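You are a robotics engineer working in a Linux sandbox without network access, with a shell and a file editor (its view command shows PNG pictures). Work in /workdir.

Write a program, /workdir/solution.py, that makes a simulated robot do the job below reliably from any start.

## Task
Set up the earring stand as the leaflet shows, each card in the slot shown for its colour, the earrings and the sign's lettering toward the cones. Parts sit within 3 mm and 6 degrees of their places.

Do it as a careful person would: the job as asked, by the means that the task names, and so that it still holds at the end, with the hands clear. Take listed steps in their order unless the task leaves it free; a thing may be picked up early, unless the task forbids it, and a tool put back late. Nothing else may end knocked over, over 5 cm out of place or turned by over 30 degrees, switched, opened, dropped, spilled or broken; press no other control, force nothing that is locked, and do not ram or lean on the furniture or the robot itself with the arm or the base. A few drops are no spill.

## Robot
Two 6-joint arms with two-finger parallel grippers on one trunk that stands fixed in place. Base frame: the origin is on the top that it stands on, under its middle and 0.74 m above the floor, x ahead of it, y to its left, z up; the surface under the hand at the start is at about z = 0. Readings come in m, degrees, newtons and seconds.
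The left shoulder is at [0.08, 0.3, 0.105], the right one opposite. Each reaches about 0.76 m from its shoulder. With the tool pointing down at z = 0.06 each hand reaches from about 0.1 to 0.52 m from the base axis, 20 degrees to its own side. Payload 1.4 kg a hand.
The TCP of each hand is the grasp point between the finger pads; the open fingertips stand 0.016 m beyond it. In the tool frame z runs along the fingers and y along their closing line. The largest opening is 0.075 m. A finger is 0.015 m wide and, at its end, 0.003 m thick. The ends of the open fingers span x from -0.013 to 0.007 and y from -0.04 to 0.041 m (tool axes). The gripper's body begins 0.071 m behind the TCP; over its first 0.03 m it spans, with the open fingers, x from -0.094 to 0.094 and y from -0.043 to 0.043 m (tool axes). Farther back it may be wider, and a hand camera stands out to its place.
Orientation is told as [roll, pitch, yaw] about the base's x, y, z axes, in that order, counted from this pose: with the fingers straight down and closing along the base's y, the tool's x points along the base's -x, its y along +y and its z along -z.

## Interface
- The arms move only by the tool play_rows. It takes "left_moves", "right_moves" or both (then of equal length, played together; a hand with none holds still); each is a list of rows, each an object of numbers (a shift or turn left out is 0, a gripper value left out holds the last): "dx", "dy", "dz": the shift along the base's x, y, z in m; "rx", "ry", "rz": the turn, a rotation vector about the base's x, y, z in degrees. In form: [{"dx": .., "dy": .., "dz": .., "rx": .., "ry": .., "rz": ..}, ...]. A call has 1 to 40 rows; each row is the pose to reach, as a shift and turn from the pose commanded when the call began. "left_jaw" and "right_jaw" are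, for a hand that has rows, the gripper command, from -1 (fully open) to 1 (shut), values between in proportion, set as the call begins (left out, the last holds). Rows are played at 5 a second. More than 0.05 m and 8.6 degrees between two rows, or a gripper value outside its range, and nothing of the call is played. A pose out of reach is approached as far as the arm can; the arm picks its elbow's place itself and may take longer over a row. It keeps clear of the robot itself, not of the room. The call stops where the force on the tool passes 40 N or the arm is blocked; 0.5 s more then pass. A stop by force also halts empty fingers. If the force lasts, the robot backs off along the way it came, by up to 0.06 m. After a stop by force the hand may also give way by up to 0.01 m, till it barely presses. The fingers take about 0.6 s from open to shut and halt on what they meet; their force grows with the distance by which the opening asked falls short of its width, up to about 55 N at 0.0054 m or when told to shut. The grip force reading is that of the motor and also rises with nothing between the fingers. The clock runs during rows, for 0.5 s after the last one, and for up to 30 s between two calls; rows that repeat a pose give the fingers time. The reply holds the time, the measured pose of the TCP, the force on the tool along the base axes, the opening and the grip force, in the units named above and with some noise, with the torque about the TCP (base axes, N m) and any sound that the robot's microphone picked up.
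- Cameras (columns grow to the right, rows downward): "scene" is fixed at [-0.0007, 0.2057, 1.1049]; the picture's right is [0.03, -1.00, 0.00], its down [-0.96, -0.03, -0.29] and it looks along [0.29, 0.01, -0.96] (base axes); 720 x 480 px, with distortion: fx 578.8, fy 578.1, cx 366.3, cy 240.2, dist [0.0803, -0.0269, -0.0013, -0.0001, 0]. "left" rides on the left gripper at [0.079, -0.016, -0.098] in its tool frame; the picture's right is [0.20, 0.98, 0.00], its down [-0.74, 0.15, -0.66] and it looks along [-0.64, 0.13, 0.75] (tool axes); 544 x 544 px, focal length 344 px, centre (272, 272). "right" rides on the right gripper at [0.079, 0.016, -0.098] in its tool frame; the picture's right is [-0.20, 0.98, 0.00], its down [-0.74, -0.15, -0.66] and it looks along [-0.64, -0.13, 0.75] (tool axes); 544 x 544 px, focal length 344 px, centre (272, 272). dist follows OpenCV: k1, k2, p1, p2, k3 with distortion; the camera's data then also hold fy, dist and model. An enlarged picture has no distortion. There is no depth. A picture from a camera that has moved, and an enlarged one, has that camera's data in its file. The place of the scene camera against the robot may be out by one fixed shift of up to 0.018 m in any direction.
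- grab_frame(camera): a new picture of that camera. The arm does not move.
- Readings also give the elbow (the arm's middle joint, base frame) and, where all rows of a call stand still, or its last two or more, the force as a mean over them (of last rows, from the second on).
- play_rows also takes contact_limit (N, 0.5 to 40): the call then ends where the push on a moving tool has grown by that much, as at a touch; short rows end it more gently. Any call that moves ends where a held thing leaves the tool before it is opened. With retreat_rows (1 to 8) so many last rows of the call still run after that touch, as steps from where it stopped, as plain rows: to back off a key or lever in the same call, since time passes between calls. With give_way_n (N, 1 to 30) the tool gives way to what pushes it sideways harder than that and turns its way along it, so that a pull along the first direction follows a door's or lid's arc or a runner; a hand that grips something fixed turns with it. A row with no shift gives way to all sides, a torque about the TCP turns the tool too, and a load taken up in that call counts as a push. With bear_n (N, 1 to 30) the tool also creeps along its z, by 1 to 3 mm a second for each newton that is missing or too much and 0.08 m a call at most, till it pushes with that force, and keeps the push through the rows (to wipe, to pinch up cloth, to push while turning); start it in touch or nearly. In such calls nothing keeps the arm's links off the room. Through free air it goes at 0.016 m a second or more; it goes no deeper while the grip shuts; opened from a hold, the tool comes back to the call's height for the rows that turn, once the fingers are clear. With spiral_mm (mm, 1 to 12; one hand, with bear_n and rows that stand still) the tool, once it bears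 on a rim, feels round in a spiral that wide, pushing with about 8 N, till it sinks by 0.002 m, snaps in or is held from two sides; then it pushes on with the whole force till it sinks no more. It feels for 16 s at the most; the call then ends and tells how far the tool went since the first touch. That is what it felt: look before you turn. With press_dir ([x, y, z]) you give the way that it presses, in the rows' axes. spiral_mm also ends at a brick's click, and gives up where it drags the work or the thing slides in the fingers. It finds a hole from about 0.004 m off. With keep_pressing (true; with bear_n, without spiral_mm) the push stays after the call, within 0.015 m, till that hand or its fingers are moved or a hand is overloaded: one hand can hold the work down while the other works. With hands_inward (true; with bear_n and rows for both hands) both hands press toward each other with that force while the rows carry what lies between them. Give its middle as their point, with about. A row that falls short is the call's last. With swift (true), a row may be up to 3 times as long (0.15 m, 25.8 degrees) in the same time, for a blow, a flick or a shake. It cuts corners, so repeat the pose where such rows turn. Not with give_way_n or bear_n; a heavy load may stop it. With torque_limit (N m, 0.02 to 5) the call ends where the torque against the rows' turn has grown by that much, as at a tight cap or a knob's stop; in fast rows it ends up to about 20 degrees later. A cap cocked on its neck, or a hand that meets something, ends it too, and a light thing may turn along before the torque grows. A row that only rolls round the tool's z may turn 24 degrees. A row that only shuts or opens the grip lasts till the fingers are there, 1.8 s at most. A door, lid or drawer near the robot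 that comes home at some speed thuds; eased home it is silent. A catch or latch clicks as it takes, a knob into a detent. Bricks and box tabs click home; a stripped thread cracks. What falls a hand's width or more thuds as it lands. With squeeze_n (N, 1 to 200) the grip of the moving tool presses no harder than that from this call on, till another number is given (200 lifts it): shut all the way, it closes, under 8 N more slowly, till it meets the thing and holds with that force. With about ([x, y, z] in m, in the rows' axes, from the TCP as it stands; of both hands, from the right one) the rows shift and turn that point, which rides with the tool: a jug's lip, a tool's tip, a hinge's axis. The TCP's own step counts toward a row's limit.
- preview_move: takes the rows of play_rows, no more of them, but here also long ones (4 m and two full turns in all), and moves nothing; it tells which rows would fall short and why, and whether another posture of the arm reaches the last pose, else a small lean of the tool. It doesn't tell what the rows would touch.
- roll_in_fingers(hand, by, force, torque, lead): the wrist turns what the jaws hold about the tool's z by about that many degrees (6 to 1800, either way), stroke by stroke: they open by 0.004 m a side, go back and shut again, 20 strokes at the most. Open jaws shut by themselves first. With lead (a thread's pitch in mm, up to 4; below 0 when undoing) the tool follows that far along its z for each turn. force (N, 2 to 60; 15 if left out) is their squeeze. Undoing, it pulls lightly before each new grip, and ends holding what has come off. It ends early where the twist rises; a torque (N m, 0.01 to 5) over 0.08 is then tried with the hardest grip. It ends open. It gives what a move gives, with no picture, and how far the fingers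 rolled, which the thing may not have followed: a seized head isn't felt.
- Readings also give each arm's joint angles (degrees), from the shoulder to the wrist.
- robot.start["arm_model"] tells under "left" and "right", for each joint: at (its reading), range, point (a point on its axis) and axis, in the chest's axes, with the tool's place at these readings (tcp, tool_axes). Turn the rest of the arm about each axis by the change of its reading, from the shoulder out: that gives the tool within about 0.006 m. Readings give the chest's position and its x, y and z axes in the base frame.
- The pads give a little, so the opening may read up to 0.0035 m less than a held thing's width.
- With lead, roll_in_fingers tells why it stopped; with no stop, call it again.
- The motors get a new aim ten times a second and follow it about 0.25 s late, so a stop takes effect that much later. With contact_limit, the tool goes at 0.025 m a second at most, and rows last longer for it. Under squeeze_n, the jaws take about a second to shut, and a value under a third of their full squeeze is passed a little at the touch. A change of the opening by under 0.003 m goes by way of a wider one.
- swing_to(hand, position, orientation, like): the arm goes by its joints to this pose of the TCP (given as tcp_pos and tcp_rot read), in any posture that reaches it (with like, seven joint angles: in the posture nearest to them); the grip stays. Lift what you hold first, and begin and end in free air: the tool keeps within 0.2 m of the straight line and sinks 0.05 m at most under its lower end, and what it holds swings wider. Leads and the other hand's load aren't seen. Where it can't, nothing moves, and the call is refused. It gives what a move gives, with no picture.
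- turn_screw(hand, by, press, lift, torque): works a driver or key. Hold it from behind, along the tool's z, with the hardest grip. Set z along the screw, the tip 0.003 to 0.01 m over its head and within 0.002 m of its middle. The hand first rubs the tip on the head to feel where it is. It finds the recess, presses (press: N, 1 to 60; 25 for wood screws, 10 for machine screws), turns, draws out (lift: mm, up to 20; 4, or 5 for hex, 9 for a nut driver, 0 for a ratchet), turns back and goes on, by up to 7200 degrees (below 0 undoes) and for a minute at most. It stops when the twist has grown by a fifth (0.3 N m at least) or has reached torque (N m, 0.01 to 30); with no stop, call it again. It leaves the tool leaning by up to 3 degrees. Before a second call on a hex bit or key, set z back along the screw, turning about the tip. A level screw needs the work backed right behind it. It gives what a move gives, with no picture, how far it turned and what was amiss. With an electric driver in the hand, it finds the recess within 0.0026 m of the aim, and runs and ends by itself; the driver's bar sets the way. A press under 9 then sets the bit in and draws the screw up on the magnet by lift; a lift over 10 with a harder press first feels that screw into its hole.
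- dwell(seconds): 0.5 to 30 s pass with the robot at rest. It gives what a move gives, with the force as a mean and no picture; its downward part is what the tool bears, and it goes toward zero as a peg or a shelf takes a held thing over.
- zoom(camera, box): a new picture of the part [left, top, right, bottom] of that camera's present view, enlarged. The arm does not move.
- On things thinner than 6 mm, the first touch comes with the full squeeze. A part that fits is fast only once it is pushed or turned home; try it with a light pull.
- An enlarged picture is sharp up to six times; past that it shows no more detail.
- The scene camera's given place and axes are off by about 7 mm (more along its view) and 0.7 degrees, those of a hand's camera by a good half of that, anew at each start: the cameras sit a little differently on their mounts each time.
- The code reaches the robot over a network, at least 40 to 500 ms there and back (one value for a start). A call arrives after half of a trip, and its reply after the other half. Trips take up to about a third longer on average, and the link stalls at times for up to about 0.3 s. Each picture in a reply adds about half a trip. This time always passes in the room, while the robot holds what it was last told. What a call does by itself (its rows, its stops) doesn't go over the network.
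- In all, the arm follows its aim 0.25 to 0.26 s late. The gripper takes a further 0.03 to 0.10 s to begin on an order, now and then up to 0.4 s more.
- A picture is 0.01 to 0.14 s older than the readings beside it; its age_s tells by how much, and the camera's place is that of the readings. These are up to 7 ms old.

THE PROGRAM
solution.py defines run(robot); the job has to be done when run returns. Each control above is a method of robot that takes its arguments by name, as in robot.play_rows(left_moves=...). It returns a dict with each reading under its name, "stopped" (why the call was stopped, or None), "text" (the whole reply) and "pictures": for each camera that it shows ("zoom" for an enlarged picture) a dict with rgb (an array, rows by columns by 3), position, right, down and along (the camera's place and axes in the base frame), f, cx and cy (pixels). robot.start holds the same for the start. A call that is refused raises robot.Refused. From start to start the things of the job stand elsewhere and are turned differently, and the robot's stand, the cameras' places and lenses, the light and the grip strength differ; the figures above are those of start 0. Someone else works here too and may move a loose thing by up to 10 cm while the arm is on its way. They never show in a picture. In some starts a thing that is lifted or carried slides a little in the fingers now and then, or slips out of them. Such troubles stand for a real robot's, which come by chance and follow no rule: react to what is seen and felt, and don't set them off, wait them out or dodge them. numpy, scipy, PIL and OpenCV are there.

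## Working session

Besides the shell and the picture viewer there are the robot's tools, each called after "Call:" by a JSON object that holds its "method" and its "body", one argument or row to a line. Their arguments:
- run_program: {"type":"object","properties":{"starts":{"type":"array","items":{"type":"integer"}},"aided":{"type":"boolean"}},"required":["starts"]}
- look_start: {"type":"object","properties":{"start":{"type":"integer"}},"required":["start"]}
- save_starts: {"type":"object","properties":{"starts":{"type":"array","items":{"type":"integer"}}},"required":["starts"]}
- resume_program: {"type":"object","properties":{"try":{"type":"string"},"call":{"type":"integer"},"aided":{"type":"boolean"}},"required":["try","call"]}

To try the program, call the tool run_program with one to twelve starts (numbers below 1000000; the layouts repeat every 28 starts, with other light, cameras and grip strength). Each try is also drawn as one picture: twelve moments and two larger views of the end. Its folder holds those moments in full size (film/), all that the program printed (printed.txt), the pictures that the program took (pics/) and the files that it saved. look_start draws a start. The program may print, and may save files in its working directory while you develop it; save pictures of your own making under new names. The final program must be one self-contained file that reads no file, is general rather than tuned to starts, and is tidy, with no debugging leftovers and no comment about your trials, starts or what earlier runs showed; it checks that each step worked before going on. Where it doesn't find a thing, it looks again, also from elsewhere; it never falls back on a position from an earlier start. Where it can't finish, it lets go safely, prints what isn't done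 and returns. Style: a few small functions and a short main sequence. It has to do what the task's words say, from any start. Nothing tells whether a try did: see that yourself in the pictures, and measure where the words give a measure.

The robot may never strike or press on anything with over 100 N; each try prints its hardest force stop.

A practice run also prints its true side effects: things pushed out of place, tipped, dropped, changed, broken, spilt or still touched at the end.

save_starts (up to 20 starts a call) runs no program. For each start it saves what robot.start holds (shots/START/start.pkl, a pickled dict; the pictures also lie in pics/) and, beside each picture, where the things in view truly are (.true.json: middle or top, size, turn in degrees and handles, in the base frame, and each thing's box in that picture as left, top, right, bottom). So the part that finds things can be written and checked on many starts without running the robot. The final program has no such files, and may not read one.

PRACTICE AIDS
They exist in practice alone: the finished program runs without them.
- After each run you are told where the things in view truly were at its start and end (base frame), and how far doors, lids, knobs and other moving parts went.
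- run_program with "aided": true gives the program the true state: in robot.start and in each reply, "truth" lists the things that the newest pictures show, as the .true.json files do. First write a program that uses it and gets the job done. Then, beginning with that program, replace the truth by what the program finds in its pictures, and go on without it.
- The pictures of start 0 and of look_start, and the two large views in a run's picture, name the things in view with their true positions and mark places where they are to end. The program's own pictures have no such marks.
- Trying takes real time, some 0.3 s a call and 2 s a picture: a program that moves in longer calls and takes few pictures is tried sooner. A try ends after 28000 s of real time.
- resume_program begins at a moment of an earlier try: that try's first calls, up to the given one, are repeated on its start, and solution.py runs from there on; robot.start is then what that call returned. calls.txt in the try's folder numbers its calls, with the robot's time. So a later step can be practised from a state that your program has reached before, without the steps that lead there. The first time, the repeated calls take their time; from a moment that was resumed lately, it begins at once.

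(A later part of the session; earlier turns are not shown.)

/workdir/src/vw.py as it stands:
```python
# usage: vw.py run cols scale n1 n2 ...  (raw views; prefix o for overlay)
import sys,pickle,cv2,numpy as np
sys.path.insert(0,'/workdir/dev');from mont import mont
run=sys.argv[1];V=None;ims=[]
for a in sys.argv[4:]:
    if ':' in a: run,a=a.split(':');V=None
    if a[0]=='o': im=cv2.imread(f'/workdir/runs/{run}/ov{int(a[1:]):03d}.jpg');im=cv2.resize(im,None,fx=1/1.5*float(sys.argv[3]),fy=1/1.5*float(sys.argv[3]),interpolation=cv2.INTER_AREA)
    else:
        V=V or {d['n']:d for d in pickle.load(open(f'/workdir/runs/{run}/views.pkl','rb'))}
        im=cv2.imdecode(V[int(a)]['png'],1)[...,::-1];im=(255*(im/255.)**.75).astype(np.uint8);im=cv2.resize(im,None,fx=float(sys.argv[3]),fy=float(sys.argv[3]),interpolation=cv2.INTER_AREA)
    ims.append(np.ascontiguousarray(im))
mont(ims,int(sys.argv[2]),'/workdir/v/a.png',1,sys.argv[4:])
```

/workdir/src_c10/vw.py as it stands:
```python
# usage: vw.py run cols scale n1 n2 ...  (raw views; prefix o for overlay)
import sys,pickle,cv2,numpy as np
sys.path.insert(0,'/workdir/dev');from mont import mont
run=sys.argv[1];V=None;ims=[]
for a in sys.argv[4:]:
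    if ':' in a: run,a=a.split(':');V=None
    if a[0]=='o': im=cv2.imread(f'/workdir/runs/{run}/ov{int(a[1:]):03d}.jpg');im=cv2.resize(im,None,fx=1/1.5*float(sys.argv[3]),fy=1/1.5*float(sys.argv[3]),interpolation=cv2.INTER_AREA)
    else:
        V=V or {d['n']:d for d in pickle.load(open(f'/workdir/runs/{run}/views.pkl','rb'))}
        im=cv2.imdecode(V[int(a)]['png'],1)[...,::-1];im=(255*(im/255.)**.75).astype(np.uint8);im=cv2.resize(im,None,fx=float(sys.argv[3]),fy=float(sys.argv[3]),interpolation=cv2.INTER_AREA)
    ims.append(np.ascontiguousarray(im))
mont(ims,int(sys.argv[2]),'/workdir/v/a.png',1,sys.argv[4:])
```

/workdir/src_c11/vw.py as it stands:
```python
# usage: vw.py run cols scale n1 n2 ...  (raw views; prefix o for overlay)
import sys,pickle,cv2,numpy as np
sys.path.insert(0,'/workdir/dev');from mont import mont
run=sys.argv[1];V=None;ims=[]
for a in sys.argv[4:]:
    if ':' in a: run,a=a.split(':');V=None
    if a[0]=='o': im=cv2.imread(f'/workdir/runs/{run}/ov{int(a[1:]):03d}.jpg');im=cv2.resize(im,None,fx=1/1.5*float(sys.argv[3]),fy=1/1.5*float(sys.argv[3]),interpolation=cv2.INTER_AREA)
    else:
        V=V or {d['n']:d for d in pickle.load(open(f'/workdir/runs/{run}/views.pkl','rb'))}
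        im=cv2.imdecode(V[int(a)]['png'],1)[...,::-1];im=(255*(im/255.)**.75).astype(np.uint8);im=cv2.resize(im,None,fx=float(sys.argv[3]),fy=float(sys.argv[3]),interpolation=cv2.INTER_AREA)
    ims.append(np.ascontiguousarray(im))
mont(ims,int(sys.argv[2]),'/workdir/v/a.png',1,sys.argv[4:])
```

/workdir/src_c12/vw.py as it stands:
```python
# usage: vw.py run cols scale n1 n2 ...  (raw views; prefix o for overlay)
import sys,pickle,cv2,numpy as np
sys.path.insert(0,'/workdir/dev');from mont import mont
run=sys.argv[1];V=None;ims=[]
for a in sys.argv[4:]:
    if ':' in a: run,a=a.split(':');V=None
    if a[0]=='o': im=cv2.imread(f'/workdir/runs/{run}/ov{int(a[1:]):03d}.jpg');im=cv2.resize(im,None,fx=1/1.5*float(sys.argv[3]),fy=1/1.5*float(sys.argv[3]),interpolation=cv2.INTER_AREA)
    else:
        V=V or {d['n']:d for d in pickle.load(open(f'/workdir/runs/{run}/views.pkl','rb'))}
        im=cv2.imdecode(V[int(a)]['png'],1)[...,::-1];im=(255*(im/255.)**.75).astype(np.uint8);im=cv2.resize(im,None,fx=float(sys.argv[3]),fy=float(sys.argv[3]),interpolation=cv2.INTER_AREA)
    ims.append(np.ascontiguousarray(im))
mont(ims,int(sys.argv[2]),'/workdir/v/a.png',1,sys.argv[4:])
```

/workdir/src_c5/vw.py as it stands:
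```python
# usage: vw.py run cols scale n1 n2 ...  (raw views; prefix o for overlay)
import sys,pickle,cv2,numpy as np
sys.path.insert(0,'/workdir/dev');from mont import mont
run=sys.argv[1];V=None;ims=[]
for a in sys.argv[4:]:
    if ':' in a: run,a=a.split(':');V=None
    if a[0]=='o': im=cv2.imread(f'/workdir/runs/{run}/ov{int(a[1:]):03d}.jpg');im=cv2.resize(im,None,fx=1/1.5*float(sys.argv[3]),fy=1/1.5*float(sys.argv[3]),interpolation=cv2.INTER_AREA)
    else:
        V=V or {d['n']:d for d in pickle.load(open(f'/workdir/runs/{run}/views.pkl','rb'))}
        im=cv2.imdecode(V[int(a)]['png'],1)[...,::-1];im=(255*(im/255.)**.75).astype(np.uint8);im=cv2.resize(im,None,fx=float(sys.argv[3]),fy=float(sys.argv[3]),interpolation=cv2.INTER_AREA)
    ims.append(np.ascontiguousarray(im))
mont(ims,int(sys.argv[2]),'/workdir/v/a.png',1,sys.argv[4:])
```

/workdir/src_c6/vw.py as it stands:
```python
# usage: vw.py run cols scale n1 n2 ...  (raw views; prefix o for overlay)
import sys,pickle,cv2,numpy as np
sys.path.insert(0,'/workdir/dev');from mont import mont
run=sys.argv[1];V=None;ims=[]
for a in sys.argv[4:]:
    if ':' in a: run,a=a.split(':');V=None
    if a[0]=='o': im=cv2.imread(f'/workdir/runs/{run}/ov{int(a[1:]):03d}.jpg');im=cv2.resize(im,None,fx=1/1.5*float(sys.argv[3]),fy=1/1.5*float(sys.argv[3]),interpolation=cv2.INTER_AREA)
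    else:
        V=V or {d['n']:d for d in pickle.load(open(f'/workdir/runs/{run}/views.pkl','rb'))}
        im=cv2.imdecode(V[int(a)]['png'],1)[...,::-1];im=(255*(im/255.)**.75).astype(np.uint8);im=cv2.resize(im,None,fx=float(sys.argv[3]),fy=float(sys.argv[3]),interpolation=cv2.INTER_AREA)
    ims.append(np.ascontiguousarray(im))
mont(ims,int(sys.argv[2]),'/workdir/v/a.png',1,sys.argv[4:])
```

```bash
cd /workdir; export OMP_NUM_THREADS=1; python src/vw.py 031_start277 4 0.75 o82 o84 o86 o87 o91 100 101 102 104 106 o115 119 >/dev/null 2>&1; grep -E "^\[(2[23][0-9]|28[5-9]|29[0-9]|30[0-3])\|" runs/031_start277/log.txt | grep -v TRUTH | sed -E 's/^\[([0-9]+)[^ ]* /\1 /; s/ +/ /g' | cut -c1-170
```

```text
220 l 8 follow err [1.1 0.9 2.4] F [1.8, -0.4, 0.8] op 47.8 
221 ov80 left part38 *rail56 
222 l 1 glide err [ 0.3 -0.5 1.2] F [-2.4, -0.7, -0.6] op 47.8 
223 jaws l 0.0 -> 21.6 35.8
224 l 4 glide err [-0.8 -1.3 -1.8] F [-3.2, 0.1, -1.8] op 21.6 
225 ov81 left part17 sign55 *rail83 
225 INSERT rail
226 l 27 follow err [-1.5 2. 0. ] F [1.0, -1.8, 0.1] op 21.6 rel [ 2.4 -11.5 41.6 0.2 -0.6 0.5] 
227 ov82 left plin90 card50 part58 side43 *rail88 rail85 cone14 sign72 rel [ 3.1 -9.4 40.9 0.9 -0.7 0.1]
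228 ov83 scene plin99 part20 side29 rail41 gree93 rel [ 3.1 -9.4 40.9 0.9 -0.7 0.1]
229 l 3 follow err [-0.7 0.3 -2.4] F [-0.7, 2.7, -1.2] op 21.6 rel [ 0.6 -0.8 17.1 -0.5 -0.7 -0. ] 
230 ov84 left plin93 card29 part48 side81 *rail89 rail99 sign59 rel [ 0.6 0.6 16.6 -0.3 -0.7 0.1]
231 ov85 scene plin95 part13 side24 rail63 cone100 oran100 blac99 gree100 pink100 rel [ 0.6 0.6 17.2 -0.3 -0.5 0.1]
232 l 1 glide err [ 1.3 0.6 -1. ] F [1.7, -1.5, 0.4] op 21.6 rel [-0.4 -0.2 17.7 -0.1 -0.2 0.1] 
233 l 10 rub err [-1.1 0.8 1.1] F [0.5, 0.0, -0.2] op 21.6 rel [ 0.4 -1.9 8.1 -0.2 -0.1 0.1] 
234 l 5 rub err [-1.4 1.3 2.5] F [2.0, -1.0, 4.7] op 21.6 rel [ 1.6 -1.2 2.3 -0.2 -0.4 -0. ] 
235 l 5 rub err [-1.5 1.9 6.3] F [1.1, -0.5, 4.5] op 21.6 rel [ 1.9 -1.6 2.2 0.1 -0. 0. ] 
236 ov86 left plin89 part73 side63 *rail85 rail99 sign54 rel [ 2.3 -1.4 1.7 0.2 -0.4 0.1]
237 jaws l 48.0 -> 47.9 0.1
238 l 5 follow err [ 0.6 -0.4 4.6] F [0.1, -0.2, 0.2] op 47.9 rel [-0.1 0.5 -0.2 -0. -0. 0. ] 
239 ov87 left plin93 card35 part45 side91 side48 rail90 cone5 sign64 gree38 *rail82 rel [ 1. -0.3 -0.3 2.2 -0. -0. ]
239 ROUTE yellow card ['right'] 5.1
285 r 2 glide err [-0.6 -0.5 2.1] F [-2.3, -4.4, -1.5] op 1.2 rel [ 0.5 0.4 18.1 -0.1 -0. 0.1] 
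286 r 1 glide err [-0.1 -0.9 2.3] F [0.3, -0.8, 1.8] op 1.2 rel [-0.2 0.8 18.3 -0. 0.2 -0.1] 
287 r 10 rub err [ 0.9 -1.9 14. ] F [-0.5, -1.1, 4.6] op 1.2 rel [-2.2 0.9 18.2 -0.8 1.4 0.1] 
288 r 1 glide err [-0.5 0.1 3.1] F [2.6, 2.5, 2.8] op 1.2 rel [-1.8 0.6 19.2 -1.1 1.6 0.3] 
289 r 2 glide err [ 1.4 -2.7 1.7] F [-3.4, -4.9, -1.9] op 1.2 rel [-0.6 0.9 17.8 -0.3 0.3 0.1] 
290 r 1 glide err [ 0.1 -0. 2.5] F [0.6, 0.9, 4.1] op 1.2 rel [-1.1 0.9 18.5 0.1 0.1 -0.1] 
291 r 24 rub err [ 0.2 -0.2 7.1] F [1.0, 0.1, 2.6] op 1.2 rel [-1.3 0.3 11. -0.3 0.8 0.1] 
292 r 1 glide err [ 0.7 -0.2 -4.6] F [-0.1, -1.3, -0.7] op 1.2 rel [-1.5 0.3 11.3 0.1 0.7 0.2] 
292 PRINT Trying again: the yellow card didn't go in
292 RECOVER yellow card [('mount', 2235), ('g', 2390), ('insert', 2074)]
293 jaws l 73.9 -> 73.7 0.0
294 ov100 right card84 side93 rail37 rail66 *yell93 
295 r 37 follow err [1.9 1.9 0.3] F [-0.2, 0.9, 0.6] op 0.5 
296 ov101 scene *plin24 card86 part26 side17 rail35 yell12 blue99 oran94 blac71 red 100 whit100 pink95 
296 RELOCATE plinth
297 l 20 follow err [ 0.8 0.1 -1.8] F [-2.0, 0.0, -1.1] op 73.7 
298 ov102 left *plin76 card4 part58 side9 rail1 rail20 
298 inspected plinth True [332.2 82. 19.4] yaw 172 up 1.00
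298 ROUTE yellow card ['right'] 6.6
298 INSERT yellow card
299 l 20 follow err [-1. -2.1 3.4] F [0.0, 0.4, 0.6] op 73.7 rel [ 69.5 477.8 65.3 1.5 37.2 -20.9] 
300 r 31 follow err [-0.9 5. -1.1] F [-0.5, -1.9, -1.5] op 0.5 rel [ 12. -15.8 47.7 -6.6 -1.1 1.9] 
301 ov103 right side21 rail8 rail49 *yell95 rel [ -2.2 -17. 38. -6.4 11.6 1. ]
302 ov104 scene *plin58 part31 side12 side14 rail14 rail17 sign57 yell58 rel [ -2.2 -17. 38. -6.4 11.6 1. ]
302 PRINT Trying again: the goal is out of reach
302 RECOVER yellow card [('mount', 2235), ('g', 2390), ('insert', 2058), ('travel', 1477)]
303 jaws l 75.0 -> 73.7 0.1
```

View /workdir/v/a.png

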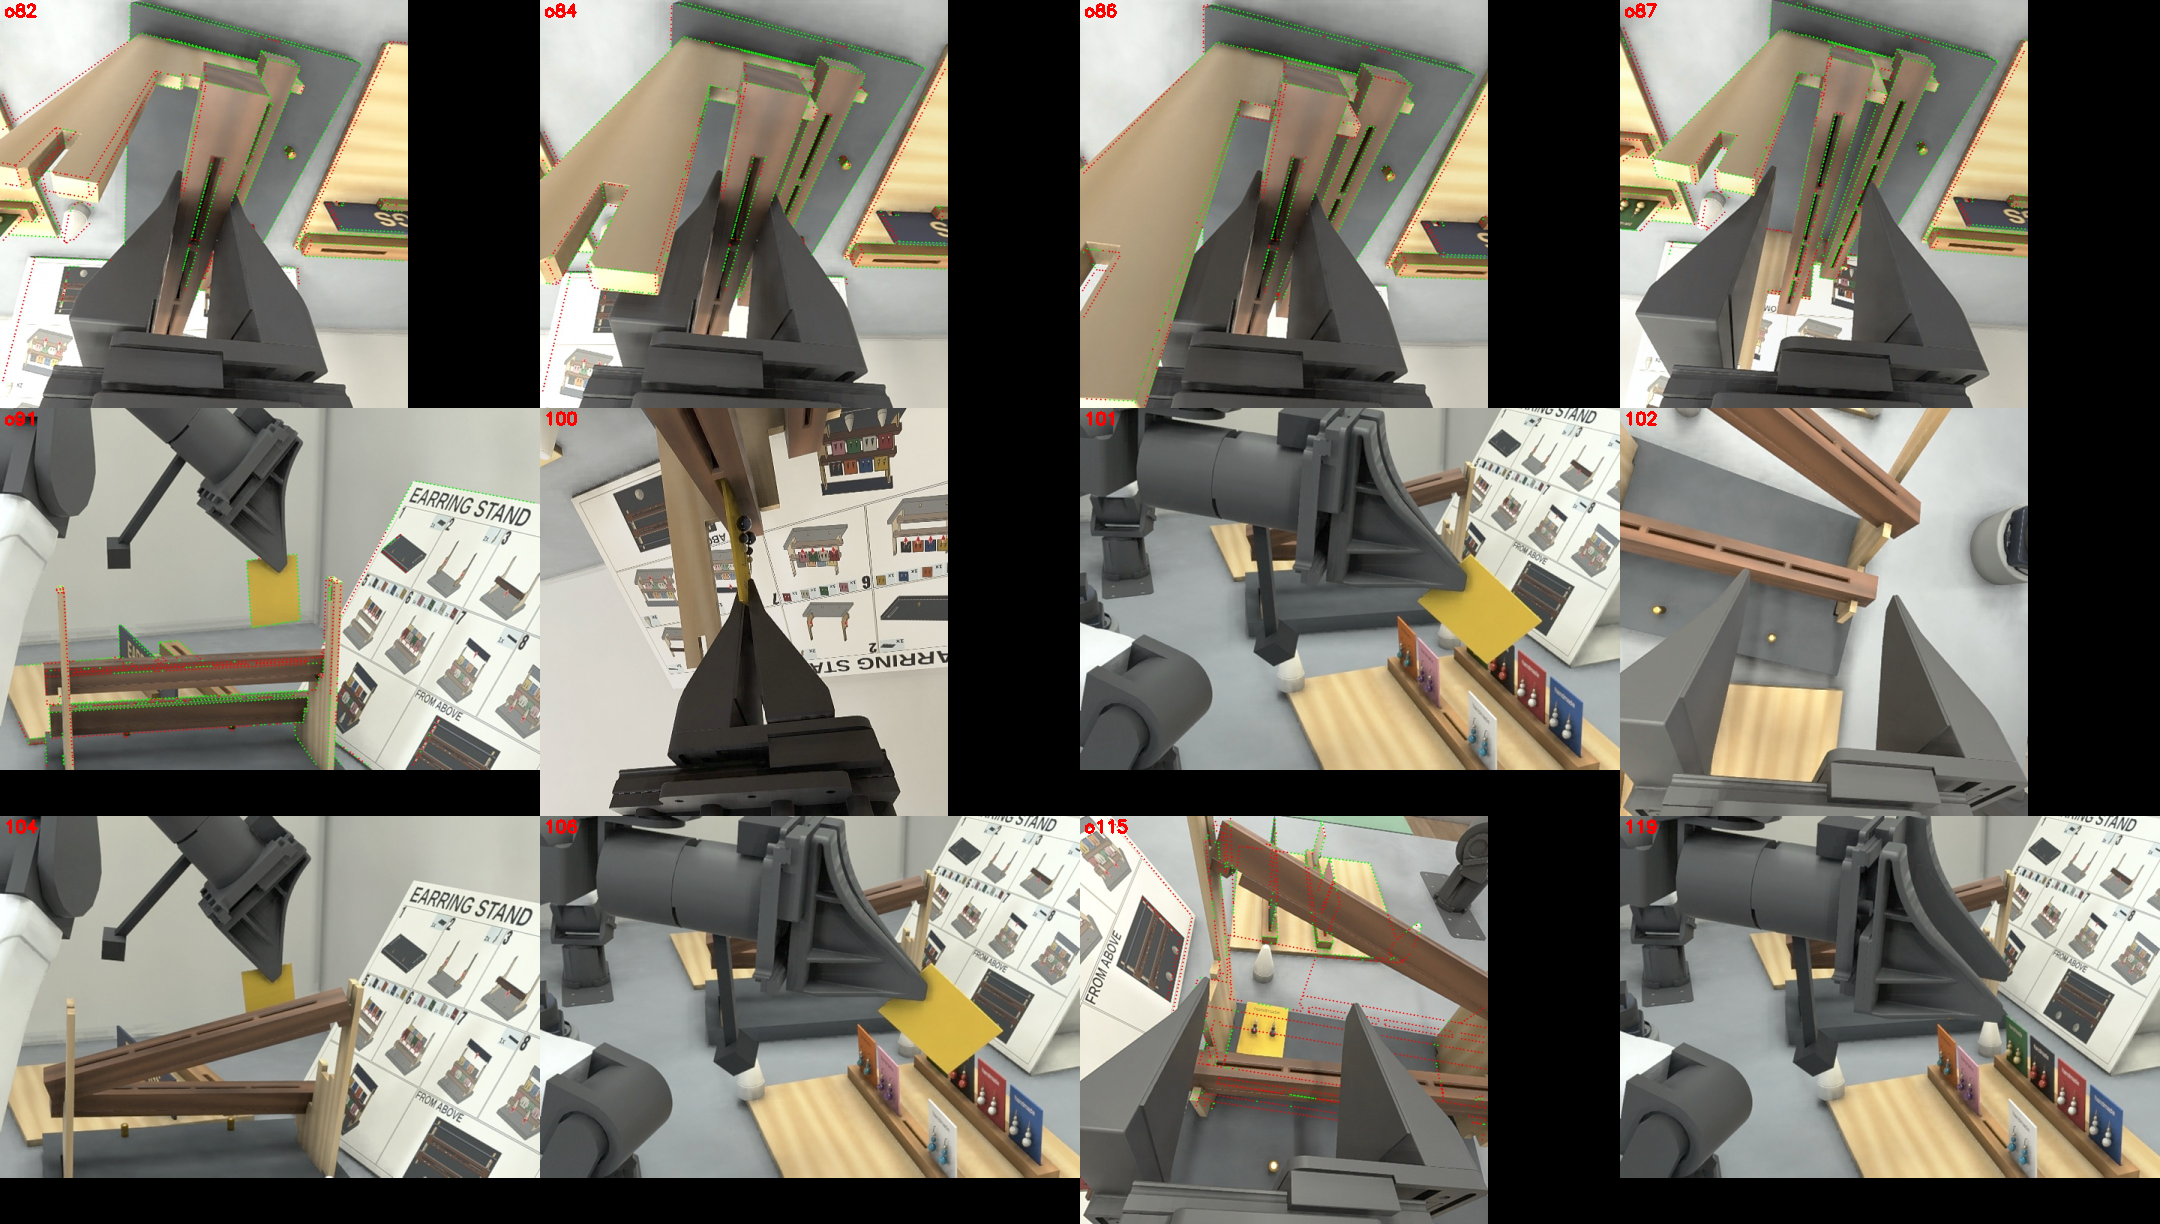

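```bash
cd /workdir; wc -l solution.py; grep -n -i -E "debug|truth|open\(|pickle|imwrite" solution.py | head; ls; ls src; cat src/build.sh
```

```text
2369 solution.py
dev
final_a.py
pics
runs
shots
solution.py
src
src_c10
src_c11
src_c12
src_c5
src_c6
src_c7
src_c8
src_c9
start0
v
at.sh
build.sh
cb.py
cone.py
cr.py
debug.py
dims.py
drops.py
ed.py
ev.sh
fake.py
fr.py
front.py
hb.py
hb.sh
hv.py
ins.sh
lastov.sh
leaf.py
lean.py
lf.py
lg.sh
lr.py
meas.py
overlay.py
p1_geometry.py
p2_kit.py
p3_world.py
p4_vision.py
p5_plan.py
p6_bench.py
p7_act.py
p8_find.py
p9_job.py
pm.py
rl.py
seat.py
sim.py
st.py
sv.py
t1.py
t2.py
t3.py
t4.py
t5.py
td.py
tf.py
tg.py
th.py
tl.py
tr.py
truth.py
ts.py
vb.py
views.pkl
vo.py
vw.py
why.py
why2.py
x5.py
x6.py
xcommon.py
xp.py
xs.py
#!/bin/bash
# usage: build.sh [extra files...]  (no args = final)
cd /workdir/src; cat p[1-9]_*.py "$@" > /workdir/solution.py; python -c "import ast;ast.parse(open('/workdir/solution.py').read())" && wc -l /workdir/solution.py
```

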